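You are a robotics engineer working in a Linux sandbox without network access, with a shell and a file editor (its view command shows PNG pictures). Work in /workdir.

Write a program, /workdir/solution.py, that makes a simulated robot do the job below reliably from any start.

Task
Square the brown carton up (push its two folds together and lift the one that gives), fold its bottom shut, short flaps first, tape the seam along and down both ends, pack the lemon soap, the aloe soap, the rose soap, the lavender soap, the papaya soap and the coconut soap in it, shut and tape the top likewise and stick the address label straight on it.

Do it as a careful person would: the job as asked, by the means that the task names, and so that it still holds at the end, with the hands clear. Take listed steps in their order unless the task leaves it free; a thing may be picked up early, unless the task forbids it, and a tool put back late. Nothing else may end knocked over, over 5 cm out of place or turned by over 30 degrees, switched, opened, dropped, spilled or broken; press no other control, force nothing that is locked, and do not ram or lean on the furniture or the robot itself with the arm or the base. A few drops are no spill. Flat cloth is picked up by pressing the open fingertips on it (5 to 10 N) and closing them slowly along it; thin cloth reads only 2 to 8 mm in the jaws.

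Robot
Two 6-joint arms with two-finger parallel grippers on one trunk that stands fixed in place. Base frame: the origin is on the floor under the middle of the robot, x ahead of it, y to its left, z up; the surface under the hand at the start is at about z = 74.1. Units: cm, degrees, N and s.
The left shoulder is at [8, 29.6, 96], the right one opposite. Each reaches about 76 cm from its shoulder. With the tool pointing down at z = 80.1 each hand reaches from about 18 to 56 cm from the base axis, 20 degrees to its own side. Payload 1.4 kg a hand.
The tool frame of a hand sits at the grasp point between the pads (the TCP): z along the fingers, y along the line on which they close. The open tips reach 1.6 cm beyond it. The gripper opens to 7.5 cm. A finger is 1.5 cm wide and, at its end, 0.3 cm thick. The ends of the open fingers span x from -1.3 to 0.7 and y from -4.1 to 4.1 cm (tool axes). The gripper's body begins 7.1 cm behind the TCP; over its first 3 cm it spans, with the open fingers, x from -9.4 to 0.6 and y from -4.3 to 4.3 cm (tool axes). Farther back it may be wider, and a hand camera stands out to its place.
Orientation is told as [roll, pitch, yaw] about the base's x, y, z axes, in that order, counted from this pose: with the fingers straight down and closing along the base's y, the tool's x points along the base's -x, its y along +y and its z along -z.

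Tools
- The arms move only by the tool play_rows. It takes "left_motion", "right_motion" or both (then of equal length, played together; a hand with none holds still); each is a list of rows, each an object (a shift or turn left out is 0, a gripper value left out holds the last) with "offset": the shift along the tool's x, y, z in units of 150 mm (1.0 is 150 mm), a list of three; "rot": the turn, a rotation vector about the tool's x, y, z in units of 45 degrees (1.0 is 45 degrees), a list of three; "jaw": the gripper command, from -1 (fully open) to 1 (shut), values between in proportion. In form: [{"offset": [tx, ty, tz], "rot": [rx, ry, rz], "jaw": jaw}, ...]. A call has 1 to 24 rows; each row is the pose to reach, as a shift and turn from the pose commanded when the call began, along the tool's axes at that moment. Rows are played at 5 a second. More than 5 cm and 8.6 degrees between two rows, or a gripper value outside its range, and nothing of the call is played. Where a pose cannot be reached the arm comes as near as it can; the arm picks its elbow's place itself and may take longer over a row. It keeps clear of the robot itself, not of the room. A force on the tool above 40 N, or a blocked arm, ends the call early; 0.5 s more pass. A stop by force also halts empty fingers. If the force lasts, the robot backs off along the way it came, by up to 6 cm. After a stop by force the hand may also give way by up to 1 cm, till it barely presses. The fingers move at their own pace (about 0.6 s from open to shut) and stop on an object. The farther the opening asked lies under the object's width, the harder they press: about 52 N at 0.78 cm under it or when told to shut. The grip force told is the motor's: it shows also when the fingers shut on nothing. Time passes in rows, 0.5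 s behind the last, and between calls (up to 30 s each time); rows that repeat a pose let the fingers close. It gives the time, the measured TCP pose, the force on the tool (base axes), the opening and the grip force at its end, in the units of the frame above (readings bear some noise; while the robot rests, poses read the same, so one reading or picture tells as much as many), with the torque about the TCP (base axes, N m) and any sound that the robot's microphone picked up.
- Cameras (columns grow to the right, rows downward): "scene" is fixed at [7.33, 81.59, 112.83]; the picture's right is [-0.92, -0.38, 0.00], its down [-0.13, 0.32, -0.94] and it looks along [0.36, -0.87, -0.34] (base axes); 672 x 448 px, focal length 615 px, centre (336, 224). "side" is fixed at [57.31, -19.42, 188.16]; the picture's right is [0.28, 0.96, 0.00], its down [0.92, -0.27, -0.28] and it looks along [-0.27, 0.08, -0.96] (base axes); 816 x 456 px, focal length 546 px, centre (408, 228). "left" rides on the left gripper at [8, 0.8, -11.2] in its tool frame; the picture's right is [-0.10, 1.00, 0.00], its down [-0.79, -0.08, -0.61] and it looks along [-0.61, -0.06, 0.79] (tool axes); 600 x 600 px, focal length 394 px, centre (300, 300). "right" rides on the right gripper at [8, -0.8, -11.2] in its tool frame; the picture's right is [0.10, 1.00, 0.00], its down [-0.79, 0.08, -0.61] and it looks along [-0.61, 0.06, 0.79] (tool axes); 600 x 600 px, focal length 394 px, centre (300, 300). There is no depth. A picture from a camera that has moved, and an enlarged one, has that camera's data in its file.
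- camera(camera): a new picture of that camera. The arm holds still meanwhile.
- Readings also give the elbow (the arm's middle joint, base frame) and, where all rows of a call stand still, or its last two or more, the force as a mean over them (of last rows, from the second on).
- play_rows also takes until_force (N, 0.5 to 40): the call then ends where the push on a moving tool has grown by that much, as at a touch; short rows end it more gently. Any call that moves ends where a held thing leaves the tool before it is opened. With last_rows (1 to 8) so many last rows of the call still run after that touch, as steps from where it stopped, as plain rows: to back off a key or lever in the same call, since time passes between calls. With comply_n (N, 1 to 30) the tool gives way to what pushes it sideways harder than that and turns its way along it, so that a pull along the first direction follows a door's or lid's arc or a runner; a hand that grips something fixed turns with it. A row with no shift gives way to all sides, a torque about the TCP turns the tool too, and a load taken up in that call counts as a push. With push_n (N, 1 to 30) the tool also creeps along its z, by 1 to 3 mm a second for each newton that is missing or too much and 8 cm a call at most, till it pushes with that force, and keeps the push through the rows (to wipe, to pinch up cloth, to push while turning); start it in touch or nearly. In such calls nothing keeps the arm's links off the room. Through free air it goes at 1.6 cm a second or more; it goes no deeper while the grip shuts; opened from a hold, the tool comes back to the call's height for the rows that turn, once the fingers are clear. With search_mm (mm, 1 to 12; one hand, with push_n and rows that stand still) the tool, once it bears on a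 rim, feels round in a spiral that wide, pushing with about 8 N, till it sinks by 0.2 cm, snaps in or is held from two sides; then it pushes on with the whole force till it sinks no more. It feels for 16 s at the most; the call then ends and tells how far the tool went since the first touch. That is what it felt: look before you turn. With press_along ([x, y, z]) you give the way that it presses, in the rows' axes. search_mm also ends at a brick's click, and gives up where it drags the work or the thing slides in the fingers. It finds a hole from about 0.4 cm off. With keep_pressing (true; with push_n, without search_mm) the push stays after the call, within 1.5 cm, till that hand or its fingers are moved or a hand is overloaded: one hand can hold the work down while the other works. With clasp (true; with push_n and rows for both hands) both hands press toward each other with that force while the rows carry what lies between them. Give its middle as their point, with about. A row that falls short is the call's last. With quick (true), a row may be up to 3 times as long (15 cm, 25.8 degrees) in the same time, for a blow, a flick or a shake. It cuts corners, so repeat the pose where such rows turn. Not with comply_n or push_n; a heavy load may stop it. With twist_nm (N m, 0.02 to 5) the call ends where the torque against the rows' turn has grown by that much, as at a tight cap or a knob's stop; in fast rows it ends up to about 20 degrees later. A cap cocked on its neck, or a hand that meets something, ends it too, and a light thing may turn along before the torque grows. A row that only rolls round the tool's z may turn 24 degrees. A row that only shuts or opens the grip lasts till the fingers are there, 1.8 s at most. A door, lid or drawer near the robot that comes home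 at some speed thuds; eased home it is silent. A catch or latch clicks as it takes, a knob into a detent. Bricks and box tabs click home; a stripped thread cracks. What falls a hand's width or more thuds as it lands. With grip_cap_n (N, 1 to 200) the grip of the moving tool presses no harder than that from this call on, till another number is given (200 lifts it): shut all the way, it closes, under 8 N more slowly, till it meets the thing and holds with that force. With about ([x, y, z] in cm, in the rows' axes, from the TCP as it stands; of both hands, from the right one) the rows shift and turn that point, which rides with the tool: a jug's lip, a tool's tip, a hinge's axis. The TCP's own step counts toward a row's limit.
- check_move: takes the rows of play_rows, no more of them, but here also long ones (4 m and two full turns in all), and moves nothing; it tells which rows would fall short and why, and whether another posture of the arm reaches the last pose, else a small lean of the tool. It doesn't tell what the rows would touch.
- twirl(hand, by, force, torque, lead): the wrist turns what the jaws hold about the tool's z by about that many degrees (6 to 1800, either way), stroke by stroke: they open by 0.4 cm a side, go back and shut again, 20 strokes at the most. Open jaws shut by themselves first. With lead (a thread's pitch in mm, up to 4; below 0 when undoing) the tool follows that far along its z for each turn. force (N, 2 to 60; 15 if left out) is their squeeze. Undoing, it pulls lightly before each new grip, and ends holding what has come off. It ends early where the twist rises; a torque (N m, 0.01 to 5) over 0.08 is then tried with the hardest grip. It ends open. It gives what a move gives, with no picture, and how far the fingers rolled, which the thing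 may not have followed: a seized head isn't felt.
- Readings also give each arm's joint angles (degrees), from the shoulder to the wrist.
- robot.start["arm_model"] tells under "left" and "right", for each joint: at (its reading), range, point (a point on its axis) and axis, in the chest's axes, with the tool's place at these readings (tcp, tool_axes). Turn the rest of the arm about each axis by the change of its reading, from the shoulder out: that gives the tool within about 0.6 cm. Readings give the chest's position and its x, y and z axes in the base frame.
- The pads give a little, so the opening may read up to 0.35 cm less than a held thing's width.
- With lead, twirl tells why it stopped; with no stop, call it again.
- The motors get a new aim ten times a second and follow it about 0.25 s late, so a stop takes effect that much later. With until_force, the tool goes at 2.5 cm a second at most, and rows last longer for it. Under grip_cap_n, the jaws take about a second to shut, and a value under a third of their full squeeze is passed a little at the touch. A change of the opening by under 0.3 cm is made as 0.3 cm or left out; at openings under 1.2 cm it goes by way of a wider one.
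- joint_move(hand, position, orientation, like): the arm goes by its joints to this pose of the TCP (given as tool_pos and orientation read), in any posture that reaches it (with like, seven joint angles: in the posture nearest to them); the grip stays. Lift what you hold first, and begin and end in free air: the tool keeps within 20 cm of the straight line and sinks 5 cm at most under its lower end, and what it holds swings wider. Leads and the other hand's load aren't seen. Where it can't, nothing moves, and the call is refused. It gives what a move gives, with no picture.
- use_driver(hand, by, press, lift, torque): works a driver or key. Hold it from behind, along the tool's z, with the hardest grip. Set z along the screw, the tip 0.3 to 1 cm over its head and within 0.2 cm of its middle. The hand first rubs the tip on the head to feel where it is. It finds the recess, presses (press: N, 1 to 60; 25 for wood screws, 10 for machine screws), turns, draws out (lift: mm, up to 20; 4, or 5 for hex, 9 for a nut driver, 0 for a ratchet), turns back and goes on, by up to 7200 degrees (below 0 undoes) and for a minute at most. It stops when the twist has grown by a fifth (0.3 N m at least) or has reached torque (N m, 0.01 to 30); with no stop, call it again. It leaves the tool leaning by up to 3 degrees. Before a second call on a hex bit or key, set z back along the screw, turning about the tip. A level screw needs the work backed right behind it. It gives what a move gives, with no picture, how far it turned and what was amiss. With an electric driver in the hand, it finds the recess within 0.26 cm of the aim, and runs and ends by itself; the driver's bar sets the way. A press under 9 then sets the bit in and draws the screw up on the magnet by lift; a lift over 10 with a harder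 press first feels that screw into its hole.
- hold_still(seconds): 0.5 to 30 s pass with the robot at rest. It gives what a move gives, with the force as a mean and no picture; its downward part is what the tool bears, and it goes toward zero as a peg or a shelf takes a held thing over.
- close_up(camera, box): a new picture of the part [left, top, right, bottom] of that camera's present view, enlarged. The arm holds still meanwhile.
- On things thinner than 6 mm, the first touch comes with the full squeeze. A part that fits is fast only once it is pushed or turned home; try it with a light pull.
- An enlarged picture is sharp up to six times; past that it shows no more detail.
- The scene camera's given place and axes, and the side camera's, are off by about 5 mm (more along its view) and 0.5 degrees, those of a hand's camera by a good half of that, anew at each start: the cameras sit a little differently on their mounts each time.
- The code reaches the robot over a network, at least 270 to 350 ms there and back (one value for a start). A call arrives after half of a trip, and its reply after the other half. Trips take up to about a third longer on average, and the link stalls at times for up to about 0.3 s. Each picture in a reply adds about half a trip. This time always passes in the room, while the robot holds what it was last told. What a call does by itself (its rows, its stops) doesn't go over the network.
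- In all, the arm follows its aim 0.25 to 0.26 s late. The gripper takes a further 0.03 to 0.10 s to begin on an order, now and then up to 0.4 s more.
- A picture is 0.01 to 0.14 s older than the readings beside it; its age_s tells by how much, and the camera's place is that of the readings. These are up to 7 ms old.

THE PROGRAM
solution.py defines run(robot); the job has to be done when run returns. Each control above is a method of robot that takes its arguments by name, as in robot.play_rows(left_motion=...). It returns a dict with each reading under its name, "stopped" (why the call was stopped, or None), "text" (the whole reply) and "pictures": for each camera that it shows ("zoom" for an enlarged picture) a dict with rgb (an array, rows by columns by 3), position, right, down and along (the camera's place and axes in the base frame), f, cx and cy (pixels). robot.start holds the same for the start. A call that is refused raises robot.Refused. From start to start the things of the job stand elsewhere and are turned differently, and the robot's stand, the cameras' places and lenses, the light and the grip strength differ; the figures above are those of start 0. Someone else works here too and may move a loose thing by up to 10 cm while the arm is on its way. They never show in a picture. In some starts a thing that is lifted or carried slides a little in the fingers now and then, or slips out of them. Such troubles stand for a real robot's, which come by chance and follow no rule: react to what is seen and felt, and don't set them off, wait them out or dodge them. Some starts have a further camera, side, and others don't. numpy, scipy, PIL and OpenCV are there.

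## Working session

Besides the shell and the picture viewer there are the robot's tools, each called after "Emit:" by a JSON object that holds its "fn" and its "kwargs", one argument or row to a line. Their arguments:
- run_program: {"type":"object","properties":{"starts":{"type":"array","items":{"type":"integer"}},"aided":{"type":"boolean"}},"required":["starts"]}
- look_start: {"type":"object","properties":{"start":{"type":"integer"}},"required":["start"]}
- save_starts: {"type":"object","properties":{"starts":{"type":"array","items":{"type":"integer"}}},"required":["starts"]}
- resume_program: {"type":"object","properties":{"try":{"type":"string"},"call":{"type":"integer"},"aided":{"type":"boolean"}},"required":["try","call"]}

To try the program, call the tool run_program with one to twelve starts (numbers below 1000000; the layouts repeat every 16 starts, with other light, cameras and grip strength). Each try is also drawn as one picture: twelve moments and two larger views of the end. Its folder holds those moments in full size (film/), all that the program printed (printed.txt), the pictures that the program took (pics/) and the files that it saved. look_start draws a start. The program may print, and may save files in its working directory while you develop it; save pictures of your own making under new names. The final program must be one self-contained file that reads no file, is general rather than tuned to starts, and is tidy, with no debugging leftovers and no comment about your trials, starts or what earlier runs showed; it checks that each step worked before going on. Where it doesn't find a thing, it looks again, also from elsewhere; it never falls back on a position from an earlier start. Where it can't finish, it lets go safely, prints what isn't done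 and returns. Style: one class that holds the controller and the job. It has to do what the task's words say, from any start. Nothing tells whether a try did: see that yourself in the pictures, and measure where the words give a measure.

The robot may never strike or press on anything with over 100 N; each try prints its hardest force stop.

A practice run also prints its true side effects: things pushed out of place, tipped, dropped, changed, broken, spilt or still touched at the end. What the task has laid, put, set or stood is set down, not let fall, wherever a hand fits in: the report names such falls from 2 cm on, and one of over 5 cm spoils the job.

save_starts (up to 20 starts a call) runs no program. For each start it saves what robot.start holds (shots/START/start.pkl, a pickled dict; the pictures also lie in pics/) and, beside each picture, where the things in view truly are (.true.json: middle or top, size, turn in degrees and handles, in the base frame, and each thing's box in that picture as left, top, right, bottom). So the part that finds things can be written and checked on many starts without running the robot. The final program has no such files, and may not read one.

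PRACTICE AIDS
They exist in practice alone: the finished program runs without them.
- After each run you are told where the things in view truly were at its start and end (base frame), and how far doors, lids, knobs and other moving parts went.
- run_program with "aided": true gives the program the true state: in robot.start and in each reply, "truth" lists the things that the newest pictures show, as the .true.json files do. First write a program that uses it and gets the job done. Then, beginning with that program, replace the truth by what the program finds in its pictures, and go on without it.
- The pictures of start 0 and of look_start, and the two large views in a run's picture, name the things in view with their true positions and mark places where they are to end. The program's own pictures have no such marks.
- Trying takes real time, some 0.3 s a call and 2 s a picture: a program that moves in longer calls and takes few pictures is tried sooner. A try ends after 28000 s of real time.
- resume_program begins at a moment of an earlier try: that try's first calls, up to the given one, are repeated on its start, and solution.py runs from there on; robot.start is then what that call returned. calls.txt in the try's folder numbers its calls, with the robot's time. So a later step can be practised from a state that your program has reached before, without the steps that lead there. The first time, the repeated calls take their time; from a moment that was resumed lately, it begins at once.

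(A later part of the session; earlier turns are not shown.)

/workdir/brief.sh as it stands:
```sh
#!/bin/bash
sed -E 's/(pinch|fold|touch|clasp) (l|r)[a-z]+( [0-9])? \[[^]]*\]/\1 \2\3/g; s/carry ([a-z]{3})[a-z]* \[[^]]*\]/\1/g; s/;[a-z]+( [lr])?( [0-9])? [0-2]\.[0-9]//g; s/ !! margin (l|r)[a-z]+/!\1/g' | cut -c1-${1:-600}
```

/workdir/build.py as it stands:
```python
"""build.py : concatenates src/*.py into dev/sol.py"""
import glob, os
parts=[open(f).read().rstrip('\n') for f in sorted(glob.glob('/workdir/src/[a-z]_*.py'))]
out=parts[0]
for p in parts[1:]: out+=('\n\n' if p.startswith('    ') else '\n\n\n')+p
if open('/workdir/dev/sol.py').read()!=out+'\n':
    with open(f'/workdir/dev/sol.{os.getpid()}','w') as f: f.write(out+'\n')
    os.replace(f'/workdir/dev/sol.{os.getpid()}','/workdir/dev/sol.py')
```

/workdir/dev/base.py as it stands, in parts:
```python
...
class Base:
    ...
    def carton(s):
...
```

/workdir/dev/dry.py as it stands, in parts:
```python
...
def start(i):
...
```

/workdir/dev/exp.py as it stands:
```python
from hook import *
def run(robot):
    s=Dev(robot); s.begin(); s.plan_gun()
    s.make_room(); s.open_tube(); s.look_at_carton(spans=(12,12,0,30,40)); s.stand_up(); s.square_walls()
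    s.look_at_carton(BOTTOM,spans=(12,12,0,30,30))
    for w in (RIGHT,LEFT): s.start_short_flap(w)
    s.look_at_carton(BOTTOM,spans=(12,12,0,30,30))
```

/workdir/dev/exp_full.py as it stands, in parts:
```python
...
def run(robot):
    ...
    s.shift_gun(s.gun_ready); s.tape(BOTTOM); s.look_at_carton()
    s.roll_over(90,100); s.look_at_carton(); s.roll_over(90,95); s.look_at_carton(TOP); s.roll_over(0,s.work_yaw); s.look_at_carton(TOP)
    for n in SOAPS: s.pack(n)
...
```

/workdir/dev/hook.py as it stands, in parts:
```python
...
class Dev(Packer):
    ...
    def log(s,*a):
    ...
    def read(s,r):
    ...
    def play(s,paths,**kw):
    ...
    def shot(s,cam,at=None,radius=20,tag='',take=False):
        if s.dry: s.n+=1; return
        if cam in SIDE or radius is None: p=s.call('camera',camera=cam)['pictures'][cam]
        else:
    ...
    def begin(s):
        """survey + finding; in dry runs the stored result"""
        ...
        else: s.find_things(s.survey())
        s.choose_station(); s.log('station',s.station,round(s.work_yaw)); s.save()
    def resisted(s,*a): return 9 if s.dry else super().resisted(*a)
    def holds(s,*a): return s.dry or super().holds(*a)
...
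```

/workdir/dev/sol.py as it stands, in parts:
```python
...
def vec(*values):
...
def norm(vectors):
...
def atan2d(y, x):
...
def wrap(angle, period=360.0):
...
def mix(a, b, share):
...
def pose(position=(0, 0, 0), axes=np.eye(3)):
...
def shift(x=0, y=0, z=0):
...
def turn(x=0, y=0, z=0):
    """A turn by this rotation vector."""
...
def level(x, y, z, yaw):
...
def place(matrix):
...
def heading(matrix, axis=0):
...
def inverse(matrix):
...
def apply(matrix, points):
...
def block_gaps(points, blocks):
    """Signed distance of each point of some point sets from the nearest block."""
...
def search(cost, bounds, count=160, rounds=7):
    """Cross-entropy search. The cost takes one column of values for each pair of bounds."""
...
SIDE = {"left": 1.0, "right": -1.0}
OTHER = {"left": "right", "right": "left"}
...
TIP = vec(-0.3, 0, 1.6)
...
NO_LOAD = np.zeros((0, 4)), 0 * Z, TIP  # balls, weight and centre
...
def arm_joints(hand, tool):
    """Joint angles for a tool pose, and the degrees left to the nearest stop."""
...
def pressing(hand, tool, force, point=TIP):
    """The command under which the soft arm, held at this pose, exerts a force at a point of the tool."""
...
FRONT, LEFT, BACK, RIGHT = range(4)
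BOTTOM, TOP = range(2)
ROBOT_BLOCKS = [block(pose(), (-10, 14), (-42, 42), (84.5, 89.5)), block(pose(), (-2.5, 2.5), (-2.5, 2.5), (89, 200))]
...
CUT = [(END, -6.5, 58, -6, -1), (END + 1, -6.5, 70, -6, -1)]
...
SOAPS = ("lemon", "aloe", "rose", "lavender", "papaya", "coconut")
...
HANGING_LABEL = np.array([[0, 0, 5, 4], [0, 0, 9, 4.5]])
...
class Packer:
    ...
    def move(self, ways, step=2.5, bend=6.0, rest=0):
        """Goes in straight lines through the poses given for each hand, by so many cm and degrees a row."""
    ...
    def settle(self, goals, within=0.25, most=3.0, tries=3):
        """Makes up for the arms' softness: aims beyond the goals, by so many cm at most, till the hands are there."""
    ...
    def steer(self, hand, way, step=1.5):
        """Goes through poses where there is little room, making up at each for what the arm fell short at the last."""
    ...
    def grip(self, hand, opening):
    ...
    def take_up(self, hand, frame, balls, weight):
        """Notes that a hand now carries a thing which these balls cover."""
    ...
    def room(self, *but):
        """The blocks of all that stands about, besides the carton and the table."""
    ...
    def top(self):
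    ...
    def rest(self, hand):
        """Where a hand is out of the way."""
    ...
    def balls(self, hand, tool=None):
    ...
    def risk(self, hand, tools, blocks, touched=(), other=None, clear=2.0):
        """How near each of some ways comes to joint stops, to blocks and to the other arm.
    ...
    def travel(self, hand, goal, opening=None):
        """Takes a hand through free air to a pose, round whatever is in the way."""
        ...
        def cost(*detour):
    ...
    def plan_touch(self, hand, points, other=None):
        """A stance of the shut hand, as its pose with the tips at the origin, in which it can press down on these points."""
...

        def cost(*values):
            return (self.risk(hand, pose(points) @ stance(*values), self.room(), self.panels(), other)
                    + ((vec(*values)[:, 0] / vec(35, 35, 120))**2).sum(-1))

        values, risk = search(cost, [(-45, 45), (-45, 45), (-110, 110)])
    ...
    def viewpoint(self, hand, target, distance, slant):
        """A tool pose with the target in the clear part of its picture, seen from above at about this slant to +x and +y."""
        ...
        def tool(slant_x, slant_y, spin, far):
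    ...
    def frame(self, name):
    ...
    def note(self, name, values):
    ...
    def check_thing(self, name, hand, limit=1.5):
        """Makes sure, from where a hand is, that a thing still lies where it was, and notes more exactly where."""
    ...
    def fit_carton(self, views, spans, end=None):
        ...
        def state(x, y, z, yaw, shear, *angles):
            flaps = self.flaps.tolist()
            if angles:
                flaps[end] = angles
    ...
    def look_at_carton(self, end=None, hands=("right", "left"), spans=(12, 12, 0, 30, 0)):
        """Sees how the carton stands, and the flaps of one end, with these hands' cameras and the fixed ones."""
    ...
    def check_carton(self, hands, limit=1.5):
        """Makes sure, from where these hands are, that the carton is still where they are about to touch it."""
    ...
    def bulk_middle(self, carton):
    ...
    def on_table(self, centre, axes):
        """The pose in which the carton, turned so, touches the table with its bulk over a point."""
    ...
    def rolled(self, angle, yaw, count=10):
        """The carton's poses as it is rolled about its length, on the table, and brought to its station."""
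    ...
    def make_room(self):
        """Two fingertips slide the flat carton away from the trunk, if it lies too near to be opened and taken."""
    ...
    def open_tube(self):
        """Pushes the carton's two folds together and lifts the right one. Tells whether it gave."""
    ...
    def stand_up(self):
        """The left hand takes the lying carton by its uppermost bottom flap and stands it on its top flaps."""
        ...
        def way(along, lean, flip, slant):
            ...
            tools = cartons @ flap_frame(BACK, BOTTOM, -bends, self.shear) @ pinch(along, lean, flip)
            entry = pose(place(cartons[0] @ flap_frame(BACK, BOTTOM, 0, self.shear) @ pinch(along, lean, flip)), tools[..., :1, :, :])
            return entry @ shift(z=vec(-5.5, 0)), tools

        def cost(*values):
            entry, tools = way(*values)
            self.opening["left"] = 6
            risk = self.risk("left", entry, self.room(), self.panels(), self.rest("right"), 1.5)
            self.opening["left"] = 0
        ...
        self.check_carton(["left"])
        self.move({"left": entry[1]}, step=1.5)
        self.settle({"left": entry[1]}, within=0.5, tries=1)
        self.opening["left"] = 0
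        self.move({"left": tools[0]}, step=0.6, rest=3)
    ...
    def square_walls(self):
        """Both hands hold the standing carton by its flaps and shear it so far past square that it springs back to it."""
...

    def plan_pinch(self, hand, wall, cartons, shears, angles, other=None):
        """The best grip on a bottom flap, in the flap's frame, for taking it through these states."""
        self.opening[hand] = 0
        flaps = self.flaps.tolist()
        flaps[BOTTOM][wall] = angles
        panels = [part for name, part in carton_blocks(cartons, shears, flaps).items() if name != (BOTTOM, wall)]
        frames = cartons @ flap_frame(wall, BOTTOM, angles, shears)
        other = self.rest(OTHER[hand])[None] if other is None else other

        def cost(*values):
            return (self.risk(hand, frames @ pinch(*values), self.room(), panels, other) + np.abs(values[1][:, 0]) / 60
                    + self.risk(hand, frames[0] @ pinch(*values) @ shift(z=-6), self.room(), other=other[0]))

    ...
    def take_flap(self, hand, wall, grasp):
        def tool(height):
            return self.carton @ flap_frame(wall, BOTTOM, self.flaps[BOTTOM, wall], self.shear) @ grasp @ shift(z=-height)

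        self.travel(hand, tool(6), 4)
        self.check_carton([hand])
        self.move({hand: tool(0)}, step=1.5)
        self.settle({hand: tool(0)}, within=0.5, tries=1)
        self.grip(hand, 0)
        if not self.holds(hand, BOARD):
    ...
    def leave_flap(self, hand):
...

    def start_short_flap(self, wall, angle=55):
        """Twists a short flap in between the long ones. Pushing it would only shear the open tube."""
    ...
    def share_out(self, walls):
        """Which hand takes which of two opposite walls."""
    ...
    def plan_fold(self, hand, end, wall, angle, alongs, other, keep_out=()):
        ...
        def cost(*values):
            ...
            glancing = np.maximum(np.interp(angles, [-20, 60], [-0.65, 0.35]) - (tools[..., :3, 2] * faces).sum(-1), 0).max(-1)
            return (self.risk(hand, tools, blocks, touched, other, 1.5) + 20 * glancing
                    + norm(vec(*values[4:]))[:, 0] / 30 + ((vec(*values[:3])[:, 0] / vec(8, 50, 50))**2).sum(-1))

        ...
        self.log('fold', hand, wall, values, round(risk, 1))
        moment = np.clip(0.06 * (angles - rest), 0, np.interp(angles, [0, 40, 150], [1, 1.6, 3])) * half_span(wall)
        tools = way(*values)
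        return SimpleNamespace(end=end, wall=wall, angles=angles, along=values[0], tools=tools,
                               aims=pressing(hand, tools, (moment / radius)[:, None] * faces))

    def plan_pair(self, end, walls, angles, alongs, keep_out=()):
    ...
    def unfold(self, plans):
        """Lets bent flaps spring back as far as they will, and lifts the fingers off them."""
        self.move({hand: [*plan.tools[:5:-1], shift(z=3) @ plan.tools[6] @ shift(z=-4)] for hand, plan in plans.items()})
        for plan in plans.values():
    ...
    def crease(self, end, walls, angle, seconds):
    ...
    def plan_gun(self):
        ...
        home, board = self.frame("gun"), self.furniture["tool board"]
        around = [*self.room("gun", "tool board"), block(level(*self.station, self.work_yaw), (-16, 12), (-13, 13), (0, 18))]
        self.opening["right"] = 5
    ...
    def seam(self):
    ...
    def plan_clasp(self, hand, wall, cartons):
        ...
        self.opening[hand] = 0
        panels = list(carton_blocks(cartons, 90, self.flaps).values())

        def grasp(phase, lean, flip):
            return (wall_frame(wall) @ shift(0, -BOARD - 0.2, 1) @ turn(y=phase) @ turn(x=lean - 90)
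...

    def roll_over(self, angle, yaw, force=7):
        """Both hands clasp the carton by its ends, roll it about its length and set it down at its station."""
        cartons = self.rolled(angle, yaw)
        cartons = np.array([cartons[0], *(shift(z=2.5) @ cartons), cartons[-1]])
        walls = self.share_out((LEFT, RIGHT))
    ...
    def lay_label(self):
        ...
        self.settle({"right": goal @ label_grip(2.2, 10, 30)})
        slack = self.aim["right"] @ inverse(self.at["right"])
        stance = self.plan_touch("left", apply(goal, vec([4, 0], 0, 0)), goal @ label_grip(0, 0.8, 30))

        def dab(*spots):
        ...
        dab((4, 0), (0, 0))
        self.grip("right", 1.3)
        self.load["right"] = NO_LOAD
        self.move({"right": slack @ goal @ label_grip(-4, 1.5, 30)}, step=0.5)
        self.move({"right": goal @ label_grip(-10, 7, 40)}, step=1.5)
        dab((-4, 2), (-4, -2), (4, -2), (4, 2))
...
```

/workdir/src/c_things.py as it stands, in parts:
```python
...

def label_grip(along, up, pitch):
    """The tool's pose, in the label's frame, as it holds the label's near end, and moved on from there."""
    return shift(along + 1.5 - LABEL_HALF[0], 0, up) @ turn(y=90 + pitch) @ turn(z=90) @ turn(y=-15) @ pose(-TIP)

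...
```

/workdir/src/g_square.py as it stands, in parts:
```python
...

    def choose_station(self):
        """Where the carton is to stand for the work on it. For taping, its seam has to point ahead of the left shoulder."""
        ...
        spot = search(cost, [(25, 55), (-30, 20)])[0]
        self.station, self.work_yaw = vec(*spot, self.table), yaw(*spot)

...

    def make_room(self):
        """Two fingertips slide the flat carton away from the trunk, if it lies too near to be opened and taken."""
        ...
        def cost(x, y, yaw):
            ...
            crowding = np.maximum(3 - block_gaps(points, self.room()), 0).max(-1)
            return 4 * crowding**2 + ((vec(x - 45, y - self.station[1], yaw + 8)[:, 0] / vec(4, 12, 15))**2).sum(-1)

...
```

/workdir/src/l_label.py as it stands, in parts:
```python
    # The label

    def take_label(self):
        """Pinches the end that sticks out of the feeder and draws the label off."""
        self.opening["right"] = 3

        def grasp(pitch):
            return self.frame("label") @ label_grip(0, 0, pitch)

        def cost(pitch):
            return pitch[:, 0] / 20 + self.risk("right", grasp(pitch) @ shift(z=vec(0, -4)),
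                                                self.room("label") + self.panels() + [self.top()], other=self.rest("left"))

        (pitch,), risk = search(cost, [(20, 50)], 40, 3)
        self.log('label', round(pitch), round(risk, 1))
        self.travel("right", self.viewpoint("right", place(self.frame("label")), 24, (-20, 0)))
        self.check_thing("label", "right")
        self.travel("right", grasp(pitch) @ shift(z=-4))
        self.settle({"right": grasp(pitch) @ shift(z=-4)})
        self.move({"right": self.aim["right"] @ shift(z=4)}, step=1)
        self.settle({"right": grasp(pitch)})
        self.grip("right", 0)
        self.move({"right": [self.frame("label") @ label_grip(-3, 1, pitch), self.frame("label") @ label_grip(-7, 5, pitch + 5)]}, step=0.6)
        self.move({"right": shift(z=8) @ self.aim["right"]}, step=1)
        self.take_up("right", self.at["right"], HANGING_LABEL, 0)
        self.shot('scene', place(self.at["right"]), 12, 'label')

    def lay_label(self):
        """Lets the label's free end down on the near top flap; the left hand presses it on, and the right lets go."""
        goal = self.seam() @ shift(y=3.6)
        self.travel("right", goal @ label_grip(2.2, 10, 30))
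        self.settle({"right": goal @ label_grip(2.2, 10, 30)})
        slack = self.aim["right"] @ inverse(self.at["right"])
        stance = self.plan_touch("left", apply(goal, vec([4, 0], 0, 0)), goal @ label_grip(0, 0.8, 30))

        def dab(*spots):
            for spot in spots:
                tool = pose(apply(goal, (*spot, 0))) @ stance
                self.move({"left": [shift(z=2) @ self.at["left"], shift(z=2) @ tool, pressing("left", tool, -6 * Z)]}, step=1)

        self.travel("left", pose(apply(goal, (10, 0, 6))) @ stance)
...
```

```bash
cd /workdir && ls runs/058_start21/pics | tail -8; ls runs/058_start21/im; python3 mont.py tmp/m.png 3 600 $(ls runs/058_start21/pics/*.png | tail -4) runs/058_start20/im/*grip.png runs/058_start25/im/*grip.png; grep -E "stand_up" runs/058_start2[05]/log.txt | cut -c25-200
```

```text
112_left.json
112_left.png
113_zoom.json
113_zoom.png
114_zoom.json
114_zoom.png
118_zoom.json
118_zoom.png
073_scene_pop.pkl
073_scene_pop.png
076_scene_held.pkl
076_scene_held.png
096_scene_grip.pkl
096_scene_grip.png
:#97 t226 travel<stand_up |R [28.7 -31.9 100.9] e[-0.4 0.1 -0.5] F[0 0 0] w0.0 
:#99 t235 travel<stand_up |L [22.7 -8.2 93.1] e[0.1 -0.1 0.4] F[0 0 2] w6.0 
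:#103 t240 stand_up<run |L [25.6 -11.7 90.5] e[-0.2 0.3 0. ] F[0 1 0] w6.0 
:#104 t243 stand_up<run |L [26.7 -12.2 93.3] e[-0. -0.1 -0.3] F[0 0 -1] w0.3 
:#106 t248 stand_up<run |L [43.8 -8.6 104.5] e[-0.2 0.1 0. ] F[-2 2 -4] w0.3 
:#107 t251 stand_up<run |L [46.5 -6.4 100.3] e[-0. -0. 0.7] F[1 -1 4] w0.3 
:#98 t220 travel<stand_up |R [28.9 -32. 101. ] e[-0.2 0. -0.4] F[0 1 -1] w0.0 
:#100 t229 travel<stand_up |L [26.8 -14.1 91. ] e[0.1 -0. 0.5] F[0 1 1] w6.0 
:#104 t234 stand_up<run |L [30.4 -17.4 89.1] e[-0.2 0.2 0.4] F[-1 2 1] w6.0 
:#105 t236 stand_up<run |L [31. -17.5 90.7] e[-0.2 0.1 -0.5] F[0 0 0] w0.3 
:#107 t242 stand_up<run |L [44.7 -10.2 102.4] e[-0.2 0.1 -0.2] F[-3 2 -2] w0.3 
:#108 t244 stand_up<run |L [47. -7.4 98.9] e[0.1 0.1 1. ] F[2 -2 4] w0.3 
```

View /workdir/tmp/m.png

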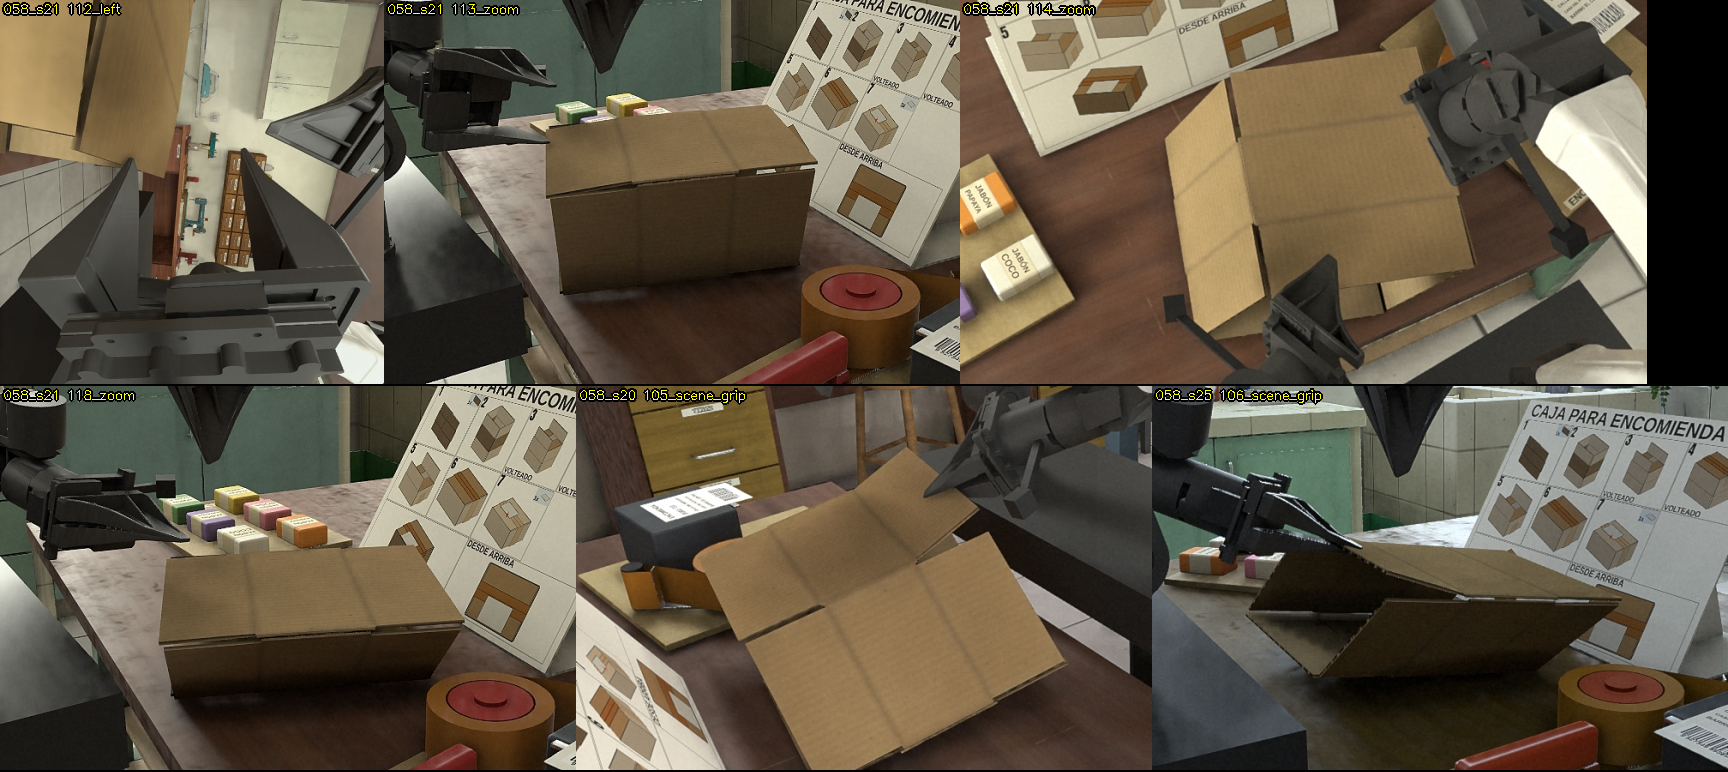

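```bash
cd /workdir && python3 - <<'E'
from ed import sub
sub('g','''            entry = pose(place(cartons[0] @ flap_frame(BACK, BOTTOM, 0, self.shear) @ pinch(along, lean, flip)), tools[..., :1, :, :])
            return entry @ shift(z=vec(-5.5, 0)), tools
''','''            edgewise = cartons[0] @ flap_frame(BACK, BOTTOM, 0, self.shear) @ pinch(along, lean, flip) @ shift(z=vec(-6, 0))
            return pose(apply(edgewise, TIP), tools[..., :1, :, :]) @ pose(-TIP), tools
''')
sub('g','''        self.move({"left": entry[1]}, step=1.5)
        self.settle({"left": entry[1]}, within=0.5, tries=1)
''','''        self.steer("left", entry)
''')
sub('h','''        self.move({hand: tool(0)}, step=1.5)
        self.settle({hand: tool(0)}, within=0.5, tries=1)
''','''        self.steer(hand, [tool(5), tool(0)])
''')
# pinches on either end
sub('h','''    def plan_pinch(self, hand, wall, cartons, shears, angles, other=None):
        """The best grip on a bottom flap, in the flap's frame, for taking it through these states."""
        self.opening[hand] = 0
        flaps = self.flaps.tolist()
        flaps[BOTTOM][wall] = angles
        panels = [part for name, part in carton_blocks(cartons, shears, flaps).items() if name != (BOTTOM, wall)]
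        frames = cartons @ flap_frame(wall, BOTTOM, angles, shears)
''','''    def upper(self):
        """The end of the standing carton that is up."""
        return TOP if self.carton[2, 2] > 0 else BOTTOM

    def plan_pinch(self, hand, wall, cartons, shears, angles, other=None):
        """The best grip on an upper flap, in the flap's frame, for taking it through these states."""
        self.opening[hand] = 0
        flaps, end = self.flaps.tolist(), self.upper()
        flaps[end][wall] = angles
        panels = [part for name, part in carton_blocks(cartons, shears, flaps).items() if name != (end, wall)]
        frames = cartons @ flap_frame(wall, end, angles, shears)
''')
sub('h','''        def tool(height):
            return self.carton @ flap_frame(wall, BOTTOM, self.flaps[BOTTOM, wall], self.shear) @ grasp @ shift(z=-height)

        self.travel(hand, tool(6), 4)
        self.check_carton([hand])
        self.steer(hand, [tool(5), tool(0)])
''','''        tool = self.carton @ flap_frame(wall, self.upper(), self.flaps[self.upper(), wall], self.shear) @ grasp
        self.travel(hand, tool @ shift(z=-6), 4)
        self.check_carton([hand])
        self.steer(hand, tool @ shift(z=vec(-5, 0)))
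''')
sub('h','''    def start_short_flap(self''','''    def drag_to_station(self):
        """The left hand draws the open carton to its station by the nearer long flap."""
        cartons, wall = self.rolled(0, self.work_yaw, 4), self.share_out((FRONT, BACK))["right"]
        angles = np.full(4, self.flaps[self.upper(), wall])
        grasp = self.plan_pinch("left", wall, cartons, self.shear, angles)
        self.travel("right", self.rest("right"))
        self.take_flap("left", wall, grasp)
        tools = cartons @ flap_frame(wall, self.upper(), angles, self.shear) @ grasp
        self.move({"left": tools}, step=1.0, bend=3)
        self.settle({"left": tools[-1]}, tries=1)
        self.carton = cartons[-1]
        self.leave_flap("left")

    def start_short_flap(self''')
sub('h','''        def cost(*values):
            tools = way(*values)
            glancing''','''        def cost(*values):
            tools = way(*values)
            strained = np.maximum(6 - arm_joints(hand, pressing(hand, tools[:, -1], forces[-1]))[1], 0)
            glancing''')
sub('h',"other, 1.5) + 20 * glancing\n","other, 1.5) + 20 * glancing + (strained / 3)**2\n")
sub('h','''        moment = np.clip(0.06 * (angles - rest), 0, np.interp(angles, [0, 40, 150], [1, 1.6, 3])) * half_span(wall)
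        tools = way(*values)
        return SimpleNamespace(end=end, wall=wall, angles=angles, along=values[0], tools=tools,
                               aims=pressing(hand, tools, (moment / radius)[:, None] * faces))
''','''        tools = way(*values)
        return SimpleNamespace(end=end, wall=wall, angles=angles, along=values[0], tools=tools, aims=pressing(hand, tools, forces))
''')
sub('h','''        flaps = self.flaps.tolist()
        flaps[end][wall] = np.maximum''','''        moment = np.clip(0.06 * (angles - rest), 0, np.interp(angles, [0, 40, 150], [1, 1.6, 3])) * half_span(wall)
        forces = (moment / radius)[:, None] * faces
        flaps = self.flaps.tolist()
        flaps[end][wall] = np.maximum''')
sub('c'," @ turn(y=-15) @ pose(-TIP)"," @ pose(-TIP)")
sub('l','''        slack = self.aim["right"] @ inverse(self.at["right"])
''','''        slack = self.aim["right"] @ inverse(self.at["right"])
        self.load["right"] = NO_LOAD
''')
sub('l','''        self.grip("right", 1.3)
        self.load["right"] = NO_LOAD
''','''        self.grip("right", 1.3)
''')
sub('l',"label_grip(-10, 7, 40)","label_grip(-8, 6, 25)")
sub('dev/exp_full.py',"s.roll_over(0,s.work_yaw)","s.drag_to_station()")
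E
cp dev/exp_full.py dev/exp.py; time A="9 12" B="3 15" ./dryall.sh '^(pinch|fold|touch|clasp|carry|label)' | ./brief.sh 700
```

```text
 9;touch l 3.8;clasp r 9.8;alo 3.1;ros 3.3;lav 3.6;label 20 1.0;!r -8.4 [7.4 45.5 68.5 96.4 35.4 -35.7];!r -7.2 [7.3 45.9 69.4 95.2 35.5 -35.9];!r -8.4 [-0.2 60.8 61.3 96.4 39.7 -46. ];!r -35.0 [-5.3 72.2 33.9 123. 40.1 -56.4];ERROR the right arm can't reach that far;
 12;touch l 12.0;clasp r 21.7;!r -21.6 [-7.8 60. 74.4 101.5 7.2 -139.6];ERROR the right arm can't reach that far;
 3;!r 1.1 [30.7 35.7 51.9 86.9 92.3 -4. ];touch l 6.6;clasp r 44.1;!r 1.7 [9.8 63. 44.8 86.3 50.3 -1.3];clasp r 4.4;lem 3.3;alo 3.7;ros 3.8;lav 3.7;touch l 4.8;label 20 1.0;!r -23.0 [14.6 61.6 37. 111. 35.1 -34.8];ERROR the right arm can't reach that far;
 15;touch l 3.8;clasp r 10.4;lem 3.4;alo 3.7;ros 3.9;lav 3.8;pap 3.6;coc 5.3;!l -10.1 [48.1 60.4 20.3 98.1 88.9 27.8];ERROR the left arm can't reach that far;
real	1m20.710s
user	2m2.525s
sys	0m17.053s
```

```bash
cd /workdir && grep -B4 -A1 '!! margin' tmp/dry_b.txt | tail -7 | cut -c1-200; grep -B6 -A1 '!! margin' tmp/dry_a.txt | tail -8 | cut -c1-200; grep -B2 -A1 -m1 '!! margin' tmp/dry_b.txt | cut -c1-200; cat > tmp/lab.py <<'E'
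import sys; sys.path.insert(0,'/workdir/dev')
from dry import *
for i in (9,3,11,12,5):
    s=Dev(start(i)); s.log=lambda *a:0; s.begin(); s.shear=90.; s.flaps[:]=90; s.carton=s.on_table(s.station,turn(z=s.work_yaw)); goal=s.seam()@shift(y=3.6); o=f'{i}'
    for pitch in (30,38):
      for aside in (0,15,25,35):
        g=lambda a,u,p:shift(a + 1.5 - LABEL_HALF[0], 0, u) @ turn(y=90 + p) @ turn(z=90) @ turn(y=-aside) @ pose(-TIP)
        m=arm_joints('right',goal@g(vec(2.2,0,-4,-7),vec(10,.8,1.5,6),pitch))[1].min()
        t=arm_joints('right',s.frame('label')@g(vec(0,-4,-7),vec(0,1,5),24))[1].min()
        o+=f' |p{pitch} a{aside}: {m:.0f} {t:.0f}'
    print(o)
E
python3 tmp/lab.py
```

```text
--
#246 t0 travel<fold |L [30.3 2.2 97. ] q[44. 23. 79. 70. 86. 26.] 
#247 t0 fold<tuck_top |R [40.3 -17.4 84.2] q[2. 40. 94. 53. 57. 35.] |L [31.3 -0.1 82.4] q[48. 53. 66. 71. 91. 26.] 
#249 hold_still 
#250 t0 tuck_top<run |R [39.7 -18.4 81.6] q[3. 42. 95. 51. 62. 35.] 
  !! margin left -10.1 [48.1 60.4 20.3 98.1 88.9 27.8]
#250 t0 unfold<tuck_top |L [31.3 -0.1 82.4] q[48. 53. 66. 71. 91. 26.] 
#134 t0 lay_gun<tape |R [23.4 -42.5 86.4] q[-52. -8. 141. 47. 84. 92.] 
#135 t0 travel<look_at_carton |R [30.2 -24.6 101.3] q[-29. -17. 140. 61. 29. 106.] 
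#136 t0 travel<look_at_carton |L [32.7 16.6 100.6] q[-7. -8. 138. 36. 27. 105.] 
clasp right [-82.4  32.1  -0.5] 21.7
clasp left [68.9 45.   0.5] 0.0
#138 t0 travel<roll_over |L [30.1 8. 87. ] q[59. 8. 170. -69. 130. 28.] 
  !! margin right -21.6 [  -7.8   60.    74.4  101.5    7.2 -139.6]
#138 t0 travel<roll_over |R [30.2 -24.6 101.3] q[-29. -17. 140. 61. 29. 106.] 
#73 t0 fold<crease |R [43.8 -14.5 88.9] q[26. 43. 66. 70. 97. -9.] |L [31.1 3.9 88.4] q[39. 31. 88. 68. 89. 76.] 
#75 hold_still 
  !! margin right 1.1 [30.7 35.7 51.9 86.9 92.3 -4. ]
#76 t0 unfold<crease |R [40.5 -10.6 100.2] q[31. 36. 52. 87. 92. -4.] |L [33.8 0.1 100.1] q[40. 20. 77. 70. 88. 77.] 
9 |p30 a0: -24 28 |p30 a15: 1 26 |p30 a25: 19 17 |p30 a35: 22 5 |p38 a0: -14 28 |p38 a15: 10 26 |p38 a25: 27 17 |p38 a35: 29 5
3 |p30 a0: -39 15 |p30 a15: -8 6 |p30 a25: 16 2 |p30 a35: 22 1 |p38 a0: -33 15 |p38 a15: 2 6 |p38 a25: 23 2 |p38 a35: 29 1
11 |p30 a0: -26 23 |p30 a15: -4 31 |p30 a25: 13 23 |p30 a35: 22 13 |p38 a0: -17 23 |p38 a15: 5 31 |p38 a25: 21 23 |p38 a35: 28 13
12 |p30 a0: -28 5 |p30 a15: 2 -8 |p30 a25: 24 -45 |p30 a35: 23 -78 |p38 a0: -17 5 |p38 a15: 10 -8 |p38 a25: 30 -45 |p38 a35: 29 -78
5 |p30 a0: -27 22 |p30 a15: -2 29 |p30 a25: 17 37 |p30 a35: 22 37 |p38 a0: -17 22 |p38 a15: 7 29 |p38 a25: 24 37 |p38 a35: 29 37
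```

```bash
cd /workdir && python3 - <<'E'
from ed import sub
import re
p='/workdir/src/g_square.py'; s=open(p).read()
a=s.index("    def choose_station"); b=s.index("    def make_room")
s=s[:a]+'''    def free_spot(self, wish, pointing_at):
        """A frame on the table, near a wished x and y, where the carton has room with its length toward a point."""
        outline = vec(*np.meshgrid(np.linspace(-11.5, 11.5, 5), np.linspace(-8.5, 8.5, 3)), 0.6).reshape(-1, 3)

        def spot(x, y):
            return level(x, y, self.table, atan2d(pointing_at[1] - y, pointing_at[0] - x))

        def cost(x, y):
            points = apply(spot(x, y), outline)
            crowding = np.maximum(3 - block_gaps(points, self.room()), 0).max(-1)
            overhang = np.maximum(-1 - apply(inverse(self.frame("table edge")), points)[..., 0], 0).max(-1)
            return crowding**2 + overhang**2 + (norm(vec(x, y) - wish)[:, 0] / 5)**2

        return spot(*search(cost, [(25, 55), (-30, 20)])[0])

    def choose_station(self):
        """Where the carton is to stand for the work on it. For taping, its seam has to point ahead of the left shoulder."""
        self.station = self.free_spot((39, -9), (21, 26))

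    def rolled(self, angle, spot, count=10):
        """The carton's poses as it is rolled about its length, on the table, and brought to a spot."""
        first, swivel = self.bulk_middle(self.carton), wrap(heading(spot) - heading(self.carton), 180)
        return np.array([self.on_table(mix(first, place(spot), share), turn(z=swivel * share) @ self.carton @ turn(x=angle * share))
                         for share in np.linspace(0, 1, count)])

'''+s[b:]
open(p,'w').write(s)
sub('g',"self.work_yaw","self.station",0); sub('h',"self.work_yaw","self.station",0)
sub('g',"self.station[1]","place(self.station)[1]",0)
sub('i',"level(*self.station, self.work_yaw)","self.station")
sub('dev/hook.py',"s.station,round(s.work_yaw)","place(s.station),round(heading(s.station))")
sub('j',"def roll_over(self, angle, yaw, force=7):","def roll_over(self, force=7):")
sub('j',"roll it about its length and set it down at its station.","and give it a quarter turn about its length.")
sub('j',"self.rolled(angle, yaw)","self.rolled(90, self.free_spot((42, 0), (42, 100)))")
sub('j','''        def cost(*values):
            return (self.risk(hand, cartons @ grasp(*values), self.room() + [self.top()], panels, self.rest(OTHER[hand]))
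                    + np.abs(values[1][:, 0] - 45) / 30)
''','''        def cost(*values):
            tools = cartons @ pose(-gaps[:, None] * wall_frame(wall)[:3, 1]) @ grasp(*values)
            return self.risk(hand, tools, self.room() + [self.top()], panels, self.rest(OTHER[hand])) + np.abs(values[1][:, 0] - 45) / 30
''')
sub('j','''        panels = list(carton_blocks(cartons, 90, self.flaps).values())
''','''        panels = list(carton_blocks(cartons, 90, self.flaps).values())
        gaps = np.r_[3, np.zeros(len(cartons) - 2), 3]
''')
# fold: retreat is part of the plan
sub('h','''        def cost(*values):
            tools = way(*values)
            strained = np.maximum(6 - arm_joints(hand, pressing(hand, tools[:, -1], forces[-1]))[1], 0)
''','''        def leaving(tools):
            return shift(z=3) @ tools[..., 6, :, :] @ shift(z=-3)

        def cost(*values):
            tools = way(*values)
            strained = np.maximum(6 - arm_joints(hand, np.array([pressing(hand, tools[:, -1], forces[-1]), leaving(tools)]))[1].min(0), 0)
''')
sub('h',"tools=tools, aims=pressing(hand, tools, forces))","tools=tools,\n                               aims=pressing(hand, tools, forces), back=[*tools[:5:-1], leaving(tools)])")
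sub('h',"{hand: [*plan.tools[:5:-1], shift(z=3) @ plan.tools[6] @ shift(z=-4)] for hand, plan in plans.items()}","{hand: plan.back for hand, plan in plans.items()}")
sub('dev/exp_full.py',"s.roll_over(90,100)","s.roll_over()"); sub('dev/exp_full.py',"s.roll_over(90,95)","s.roll_over()")
E
cat > tmp/cl.py <<'E'
import sys; sys.path.insert(0,'/workdir/dev')
from dry import *
for i in map(int,sys.argv[1:]):
    s=Dev(start(i)); cur=[]; s.log=lambda *a:cur.append(a) if a[0] in('clasp','pinch') or '!!' in a[0] else 0; s.save=lambda:0; s.begin(); s.plan_gun(); s.note('gun',(*place(s.gun_ready),heading(s.gun_ready)))
    s.travel=lambda h,g,o=None:s.play({h:[g]})
    s.shear=90.; s.flaps[BOTTOM]=90; s.carton=s.on_table(place(s.station),s.station@turn(x=180))
    s.roll_over(); s.roll_over(); s.drag_to_station()
    print(i,re.sub(' +',' ',' '.join(f'{a[1][0]}{a[-2].round()}{a[-1]}' for a in cur)),flush=True)
E
export OMP_NUM_THREADS=1; python3 tmp/cl.py 0 2 3 5 > tmp/a.txt & python3 tmp/cl.py 9 11 12 14; wait; cat tmp/a.txt
```

```text
9 r[-66. 45. -1.]11.3 l[69. 45. 1.]0.0 r[-159. 51. -0.]0.2 l[156. 45. 1.]0.0 l[-6. -2. -1.]0.0 l-7.0[58.7 53.4 29.3 95.4 89.9 -4.1]
11 r[-86. 59. -1.]3.8 l[73. 45. 0.]0.0 r[-156. 45. -0.]0.0 l[156. 45. 1.]0.0 l[ 6. 32. 1.]0.5
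12 r[-66. 45. -1.]13.1 l[76. 55. 1.]0.7 r[-156. 54. -1.]0.4 l[156. 55. 0.]0.6 l[ 6. 33. 0.]0.5
14 r[-66. 45. -1.]13.9 l[71. 48. 1.]0.1 r[-153. 46. -1.]0.1 l[157. 45. 0.]0.0 l[ 5. 34. 0.]0.6
0 r[-86. 59. -1.]6.2 l[67. 45. 0.]0.0 r[-161. 45. -1.]1.6 l[142. 36. 1.]1.1 l[ 6. 32. 0.]0.5
2 r[-67. 45. -1.]13.4 l[70. 45. 1.]0.0 r[-154. 45. -1.]0.0 l[154. 45. 1.]0.0 l[ 5. 34. 0.]0.6
3 r[-66. 46. -1.]13.5 l[72. 53. 1.]0.3 r[-156. 55. -0.]2.2 l[153. 45. 1.]0.0 l[ 6. 32. 1.]0.5
5 r[-78. 51. -1.]0.2 l[68. 45. 1.]0.0 r[-161. 55. -1.]0.5 l[157. 45. 0.]0.0 l[ 6. 38. 1.]0.6
```

```bash
cd /workdir && python3 - <<'E'
from ed import sub
sub('h',"self.risk(hand, frames[0] @ pinch(*values) @ shift(z=-6), self.room(), other=other[0]))","self.risk(hand, frames[[0, -1]] @ pinch(*values) @ shift(z=-6), self.room(), other=other[[0, -1]]))")
sub('dev/hook.py',"    def resisted(s","""    def why(s,hand,tools,other=None):
        c,r,_=s.balls(hand,tools); c2,r2,_=s.balls(OTHER[hand],other); q,m=arm_joints(hand,tools)
        g={n:(block_gaps(c,b)-r).min() for n,b in {**s.furniture,'robot':ROBOT_BLOCKS,'table':[s.top()]}.items()}
        g['arms']=(norm(c[...,:,None,:]-c2[...,None,:,:])-r[:,None]-r2).min(); g['carton']=(block_gaps(c,s.panels())-r)[...,24:].min()
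        return f"m{m.min():.0f}@{m.argmin()}{q[m.argmin()].round()} "+' '.join(f'{n} {v:.1f}' for n,v in g.items() if v<2)
    def resisted(s""")
E
cat > tmp/cl2.py <<'E'
import sys; sys.path.insert(0,'/workdir/dev')
from dry import *
for i in map(int,sys.argv[1:]):
    s=Dev(start(i)); s.log=lambda *a:0; s.save=lambda:0; s.begin(); s.plan_gun(); s.note('gun',(*place(s.gun_ready),heading(s.gun_ready)))
    s.shear=90.; s.flaps[BOTTOM]=90; s.carton=s.on_table(place(s.station),s.station@turn(x=180))
    C=s.rolled(90,s.free_spot((42,0),(42,100))); C=np.array([C[0],*(shift(z=2.5)@C),C[-1]]); s.opening['right']=0
    g=s.plan_clasp('right',RIGHT,C); print(i,s.why('right',C@g,s.rest('left'))); print(np.c_[arm_joints('right',C@g)].round()[::2])
E
python3 tmp/cl2.py 9 12
```

```text
9 m7@10[ 7. 65. 52. 81. 43.  9.] gun -0.8 carton -1.5
[[ -9.  29. 118.  12.  18. -51.  16.]
 [ -6.  23. 113.  23.  25. -41.  23.]
 [ -0.  26.  99.  39.  37. -25.  35.]
 [  4.  35.  83.  55.  43. -12.  33.]
 [  6.  49.  67.  69.  45.  -1.  19.]
 [  7.  65.  52.  81.  43.   9.   7.]]
12 m6@10[ 7. 63. 52. 82. 43.  9.] leaflet 2.0 gun -1.0
[[ -2.  27. 120.   1.  20. -40.  18.]
 [  0.  22. 112.  18.  26. -34.  24.]
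 [  4.  25.  97.  38.  37. -22.  35.]
 [  6.  35.  81.  55.  43. -10.  33.]
 [  7.  48.  65.  70.  45.   0.  18.]
 [  7.  63.  52.  82.  43.   9.   6.]]
```

```bash
cd /workdir && cat >> tmp/cl2.py <<'E'
    c,r,_=s.balls('right',C@g); G=block_gaps(c,s.furniture['gun'])-r; k=np.unravel_index(G.argmin(),G.shape); print(k,G.shape,c[k],s.found['gun'],s.table,place(C@g)[k[0]],G.min(1))
E
python3 tmp/cl2.py 9 | tail -1
```

```text
(0, 37) (12, 48) [ 37.5 -33.5  81.5] [ 34.1 -45.6  77.5  38.2] 73.61103605302024 [ 43.7 -20.8  85.9] [-0.8  1.7  5.2  8.6 11.5 12.8 12.9 12.5 11.1  8.9  6.3  4.3]
```

```bash
cd /workdir && python3 - <<'E'
from ed import sub
sub('j',"def roll_over(self, force=7):","def roll_over(self, angle, force=7):")
sub('j',"and give it a quarter turn about its length.","roll it about its length and set it down where both reach well.")
sub('j',"self.rolled(90,","self.rolled(angle,")
sub('j',"shift(z=2.5) @ cartons","shift(z=1.8) @ cartons")
sub('c','''def label_grip(along, up, pitch):''','''def label_grip(along, up, pitch, aside):''')
sub('c',"turn(y=90 + pitch) @ turn(z=90) @ pose(-TIP)","turn(y=90 + pitch) @ turn(z=90) @ turn(y=-aside) @ pose(-TIP)")
open('/workdir/src/l_label.py','w').write('''    # The label

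    def label_place(self):
        """On the near top flap, along the seam."""
        return self.seam() @ shift(y=3.6)

    def laying(self, along, up):
        """The right tool's pose for holding the label over its place."""
        return self.label_place() @ label_grip(along, up, 32, self.label_aside)

    def take_label(self):
        """Pinches the end that sticks out of the feeder and draws the label off."""
        def peeling(pitch, aside):
            return self.frame("label") @ label_grip(vec(-4, 0, -3, -7, -7), vec(0, 0, 1, 5, 12), pitch + vec(0, 0, 0, 5, 10), aside)

        def cost(pitch, aside):
            self.label_aside = aside
            tools = np.concatenate([peeling(pitch, aside), self.laying(vec(2, 0, -7), vec(10, 1, 6))], 1)
            return self.risk("right", tools, self.room("label") + [self.top()], other=self.rest("left")) + (pitch + aside)[:, 0] / 20

        self.travel("right", self.viewpoint("right", place(self.frame("label")), 24, (-20, 0)), 3.5)
        self.check_thing("label", "right")
        values, risk = search(cost, [(22, 50), (0, 40)], 60, 4)
        self.log('label', values, round(risk, 1))
        tools, self.label_aside = peeling(*values), values[1]
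        self.travel("right", tools[0])
        self.steer("right", tools[:2], step=1)
        self.grip("right", 0)
        self.move({"right": tools[2:]}, step=0.6)
        self.take_up("right", self.at["right"], HANGING_LABEL, 0)
        self.shot('scene', place(self.at["right"]), 12, 'label')
        self.shot('right', tag='label')

    def lay_label(self):
        """Lets the label's free end down on its place; the left hand presses it on, and the right lets go."""
        goal = self.label_place()
        self.travel("right", self.laying(2.2, 10))
        self.load["right"] = NO_LOAD
        stance = self.plan_touch("left", apply(goal, vec([4, 0], 0, 0)), self.laying(0, 0.8))

        def dab(*spots):
            for spot in spots:
                tool = pose(apply(goal, (*spot, 0))) @ stance
                self.move({"left": [shift(z=2) @ self.at["left"], shift(z=2) @ tool, pressing("left", tool, -6 * Z)]}, step=1)

        self.travel("left", pose(apply(goal, (10, 0, 6))) @ stance)
        self.check_carton(["left"])
        self.settle({"right": self.laying(2.2, 10)})
        self.shot('right', tag='label')
        self.steer("right", self.laying(vec(2.2, 1.7, 0.6, 0), vec(8, 5, 3, 0.8)), step=0.8)
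        dab((4, 0), (0, 0))
        self.grip("right", 1.3)
        self.move({"right": self.laying(-4, 1.5)}, step=0.5)
        self.move({"right": self.laying(-7, 6)}, step=1.5)
        dab((-4, 2), (-4, -2), (4, -2), (4, 2))
        self.move({"left": shift(z=6) @ self.at["left"]})
        self.shot('scene', place(goal), 12, 'label')
''')
sub('dev/exp_full.py',"s.roll_over(); s.look_at_carton(); s.roll_over()","s.roll_over(0); s.look_at_carton(); s.roll_over(90); s.look_at_carton(); s.roll_over(90)")
sub('dev/hook.py',"        if cam in SIDE or radius is None:","        if cam=='side' and cam not in s.cams: cam='scene'\n        if cam in SIDE or radius is None:")
E
cp dev/exp_full.py dev/exp.py; time A="9 12" B="3 15" ./dryall.sh '^(pinch|fold|touch|clasp|carry|label)' | ./brief.sh 700
```

```text
 9;touch l 3.8;alo 3.1;ros 3.3;lav 3.6;label [22. 19.7] 2.1;!l -32.0 [52.5 72.6 13.8 87.6 88.4 54.2];ERROR the left arm can't reach that far;
 12;touch l 12.0;alo 3.1;ros 3.6;lav 3.5;touch l 7.7;label [50. 17.8] 4.5;!l -2.6 [49.6 70.4 13.8 90. 88.5 54.8];!l -12.4 [45.3 70.7 13.8 89.8 88.1 50.5];ERROR the left arm can't reach that far;
 3;touch l 6.6;lem 3.3;alo 3.7;ros 3.8;lav 3.7;touch l 4.8;label [30.6 22.3] 2.7;!l -5.2 [46.8 71. 13.8 88.8 88.3 53.5];!l -14.4 [42.5 71.3 13.8 88.7 87.8 49.2];ERROR the left arm can't reach that far;
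 15;touch l 3.8;lem 3.4;alo 3.7;ros 3.9;lav 3.8;pap 3.6;coc 5.3;label [22. 22.9] 2.2;!l -34.9 [52.4 70.5 13.8 87.4 88.9 50.6];ERROR the left arm can't reach that far;
real	1m25.771s
user	2m26.086s
sys	0m19.198s
```

```bash
cd /workdir && python3 - <<'E'
from ed import sub
sub('l','''apply(goal, vec([4, 0], 0, 0)), self.laying(0, 0.8))''','''apply(goal, [(9, 0, 5), (0, 0, 0), (-4, -2, 2)]), self.laying(vec(2, 0, -7), vec(10, 1, 6)))''')
sub('l',"(10, 0, 6)","(9, 0, 5)")
sub('l','shift(z=6) @ self.at["left"]','shift(z=4) @ self.at["left"]')
E
cat > dev/exp.py <<'E'
from hook import *
def run(robot):
    s=Dev(robot); s.begin(); s.plan_gun()
    s.make_room(); s.open_tube(); s.look_at_carton(spans=(12,12,0,30,40)); s.stand_up(); s.square_walls()
    s.look_at_carton(BOTTOM,spans=(12,12,0,30,30))
    for w in (RIGHT,LEFT): s.start_short_flap(w)
    s.look_at_carton(BOTTOM,spans=(12,12,0,30,30))
    s.crease(BOTTOM,(LEFT,RIGHT),158,15); s.look_at_carton(BOTTOM,spans=(12,12,0,30,10))
    s.crease(BOTTOM,(FRONT,BACK),90,8); s.look_at_carton(BOTTOM,spans=(12,12,0,30,10))
    s.shift_gun(s.gun_ready); s.tape(BOTTOM); s.look_at_carton()
    s.roll_over(0); s.look_at_carton(); s.roll_over(90); s.look_at_carton(); s.roll_over(90); s.look_at_carton(TOP); s.drag_to_station(); s.look_at_carton(TOP)
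    for n in SOAPS: s.pack(n)
    s.look_at_carton(TOP); s.tuck_top(); s.look_at_carton(TOP); s.crease(TOP,(FRONT,BACK),90,5); s.look_at_carton(TOP)
    s.tape(TOP); s.shift_gun(s.gun_home); s.look_at_carton(); s.take_label(); s.lay_label()
E
cp dev/exp.py dev/exp_full.py; cat > lg.sh <<'E'
#!/bin/bash
# lg.sh RUNDIR FROM [TO] [PATTERN-to-drop] : compact log lines between two call numbers
d=$(ls -d /workdir/runs/$1* | tail -1)
awk -v a=$2 -v b=${3:-9999} '{ if (match($0,/^#[0-9]+/)) n=substr($0,2,RLENGTH-1)+0; if (n>=a && n<=b) print }' $d/log.txt | grep -vE "${4:-travel<|hold_still|settle<}" | sed -E 's/ +/ /g; s/\[ /[/g; s/ \]/]/g; s/([0-9])\.([] ])/\1\2/g; s/-0([] ])/0\1/g; s/ (top|bot)\[(\? \? \? \?|0 0 0 0)\]//g; s/ z\[0 0 -?57.3\]//; s/ f\[\]//; s/<run//' | cut -c1-${CUT:-200}
E
chmod +x lg.sh; A="9" B="3" ./dryall.sh '^(touch|label)' | ./brief.sh 700
```

```text
 9;touch l 3.8;label [22. 19.7] 2.1;
 3;touch l 6.6;touch l 4.8;label [30.6 22.3] 2.7;
```

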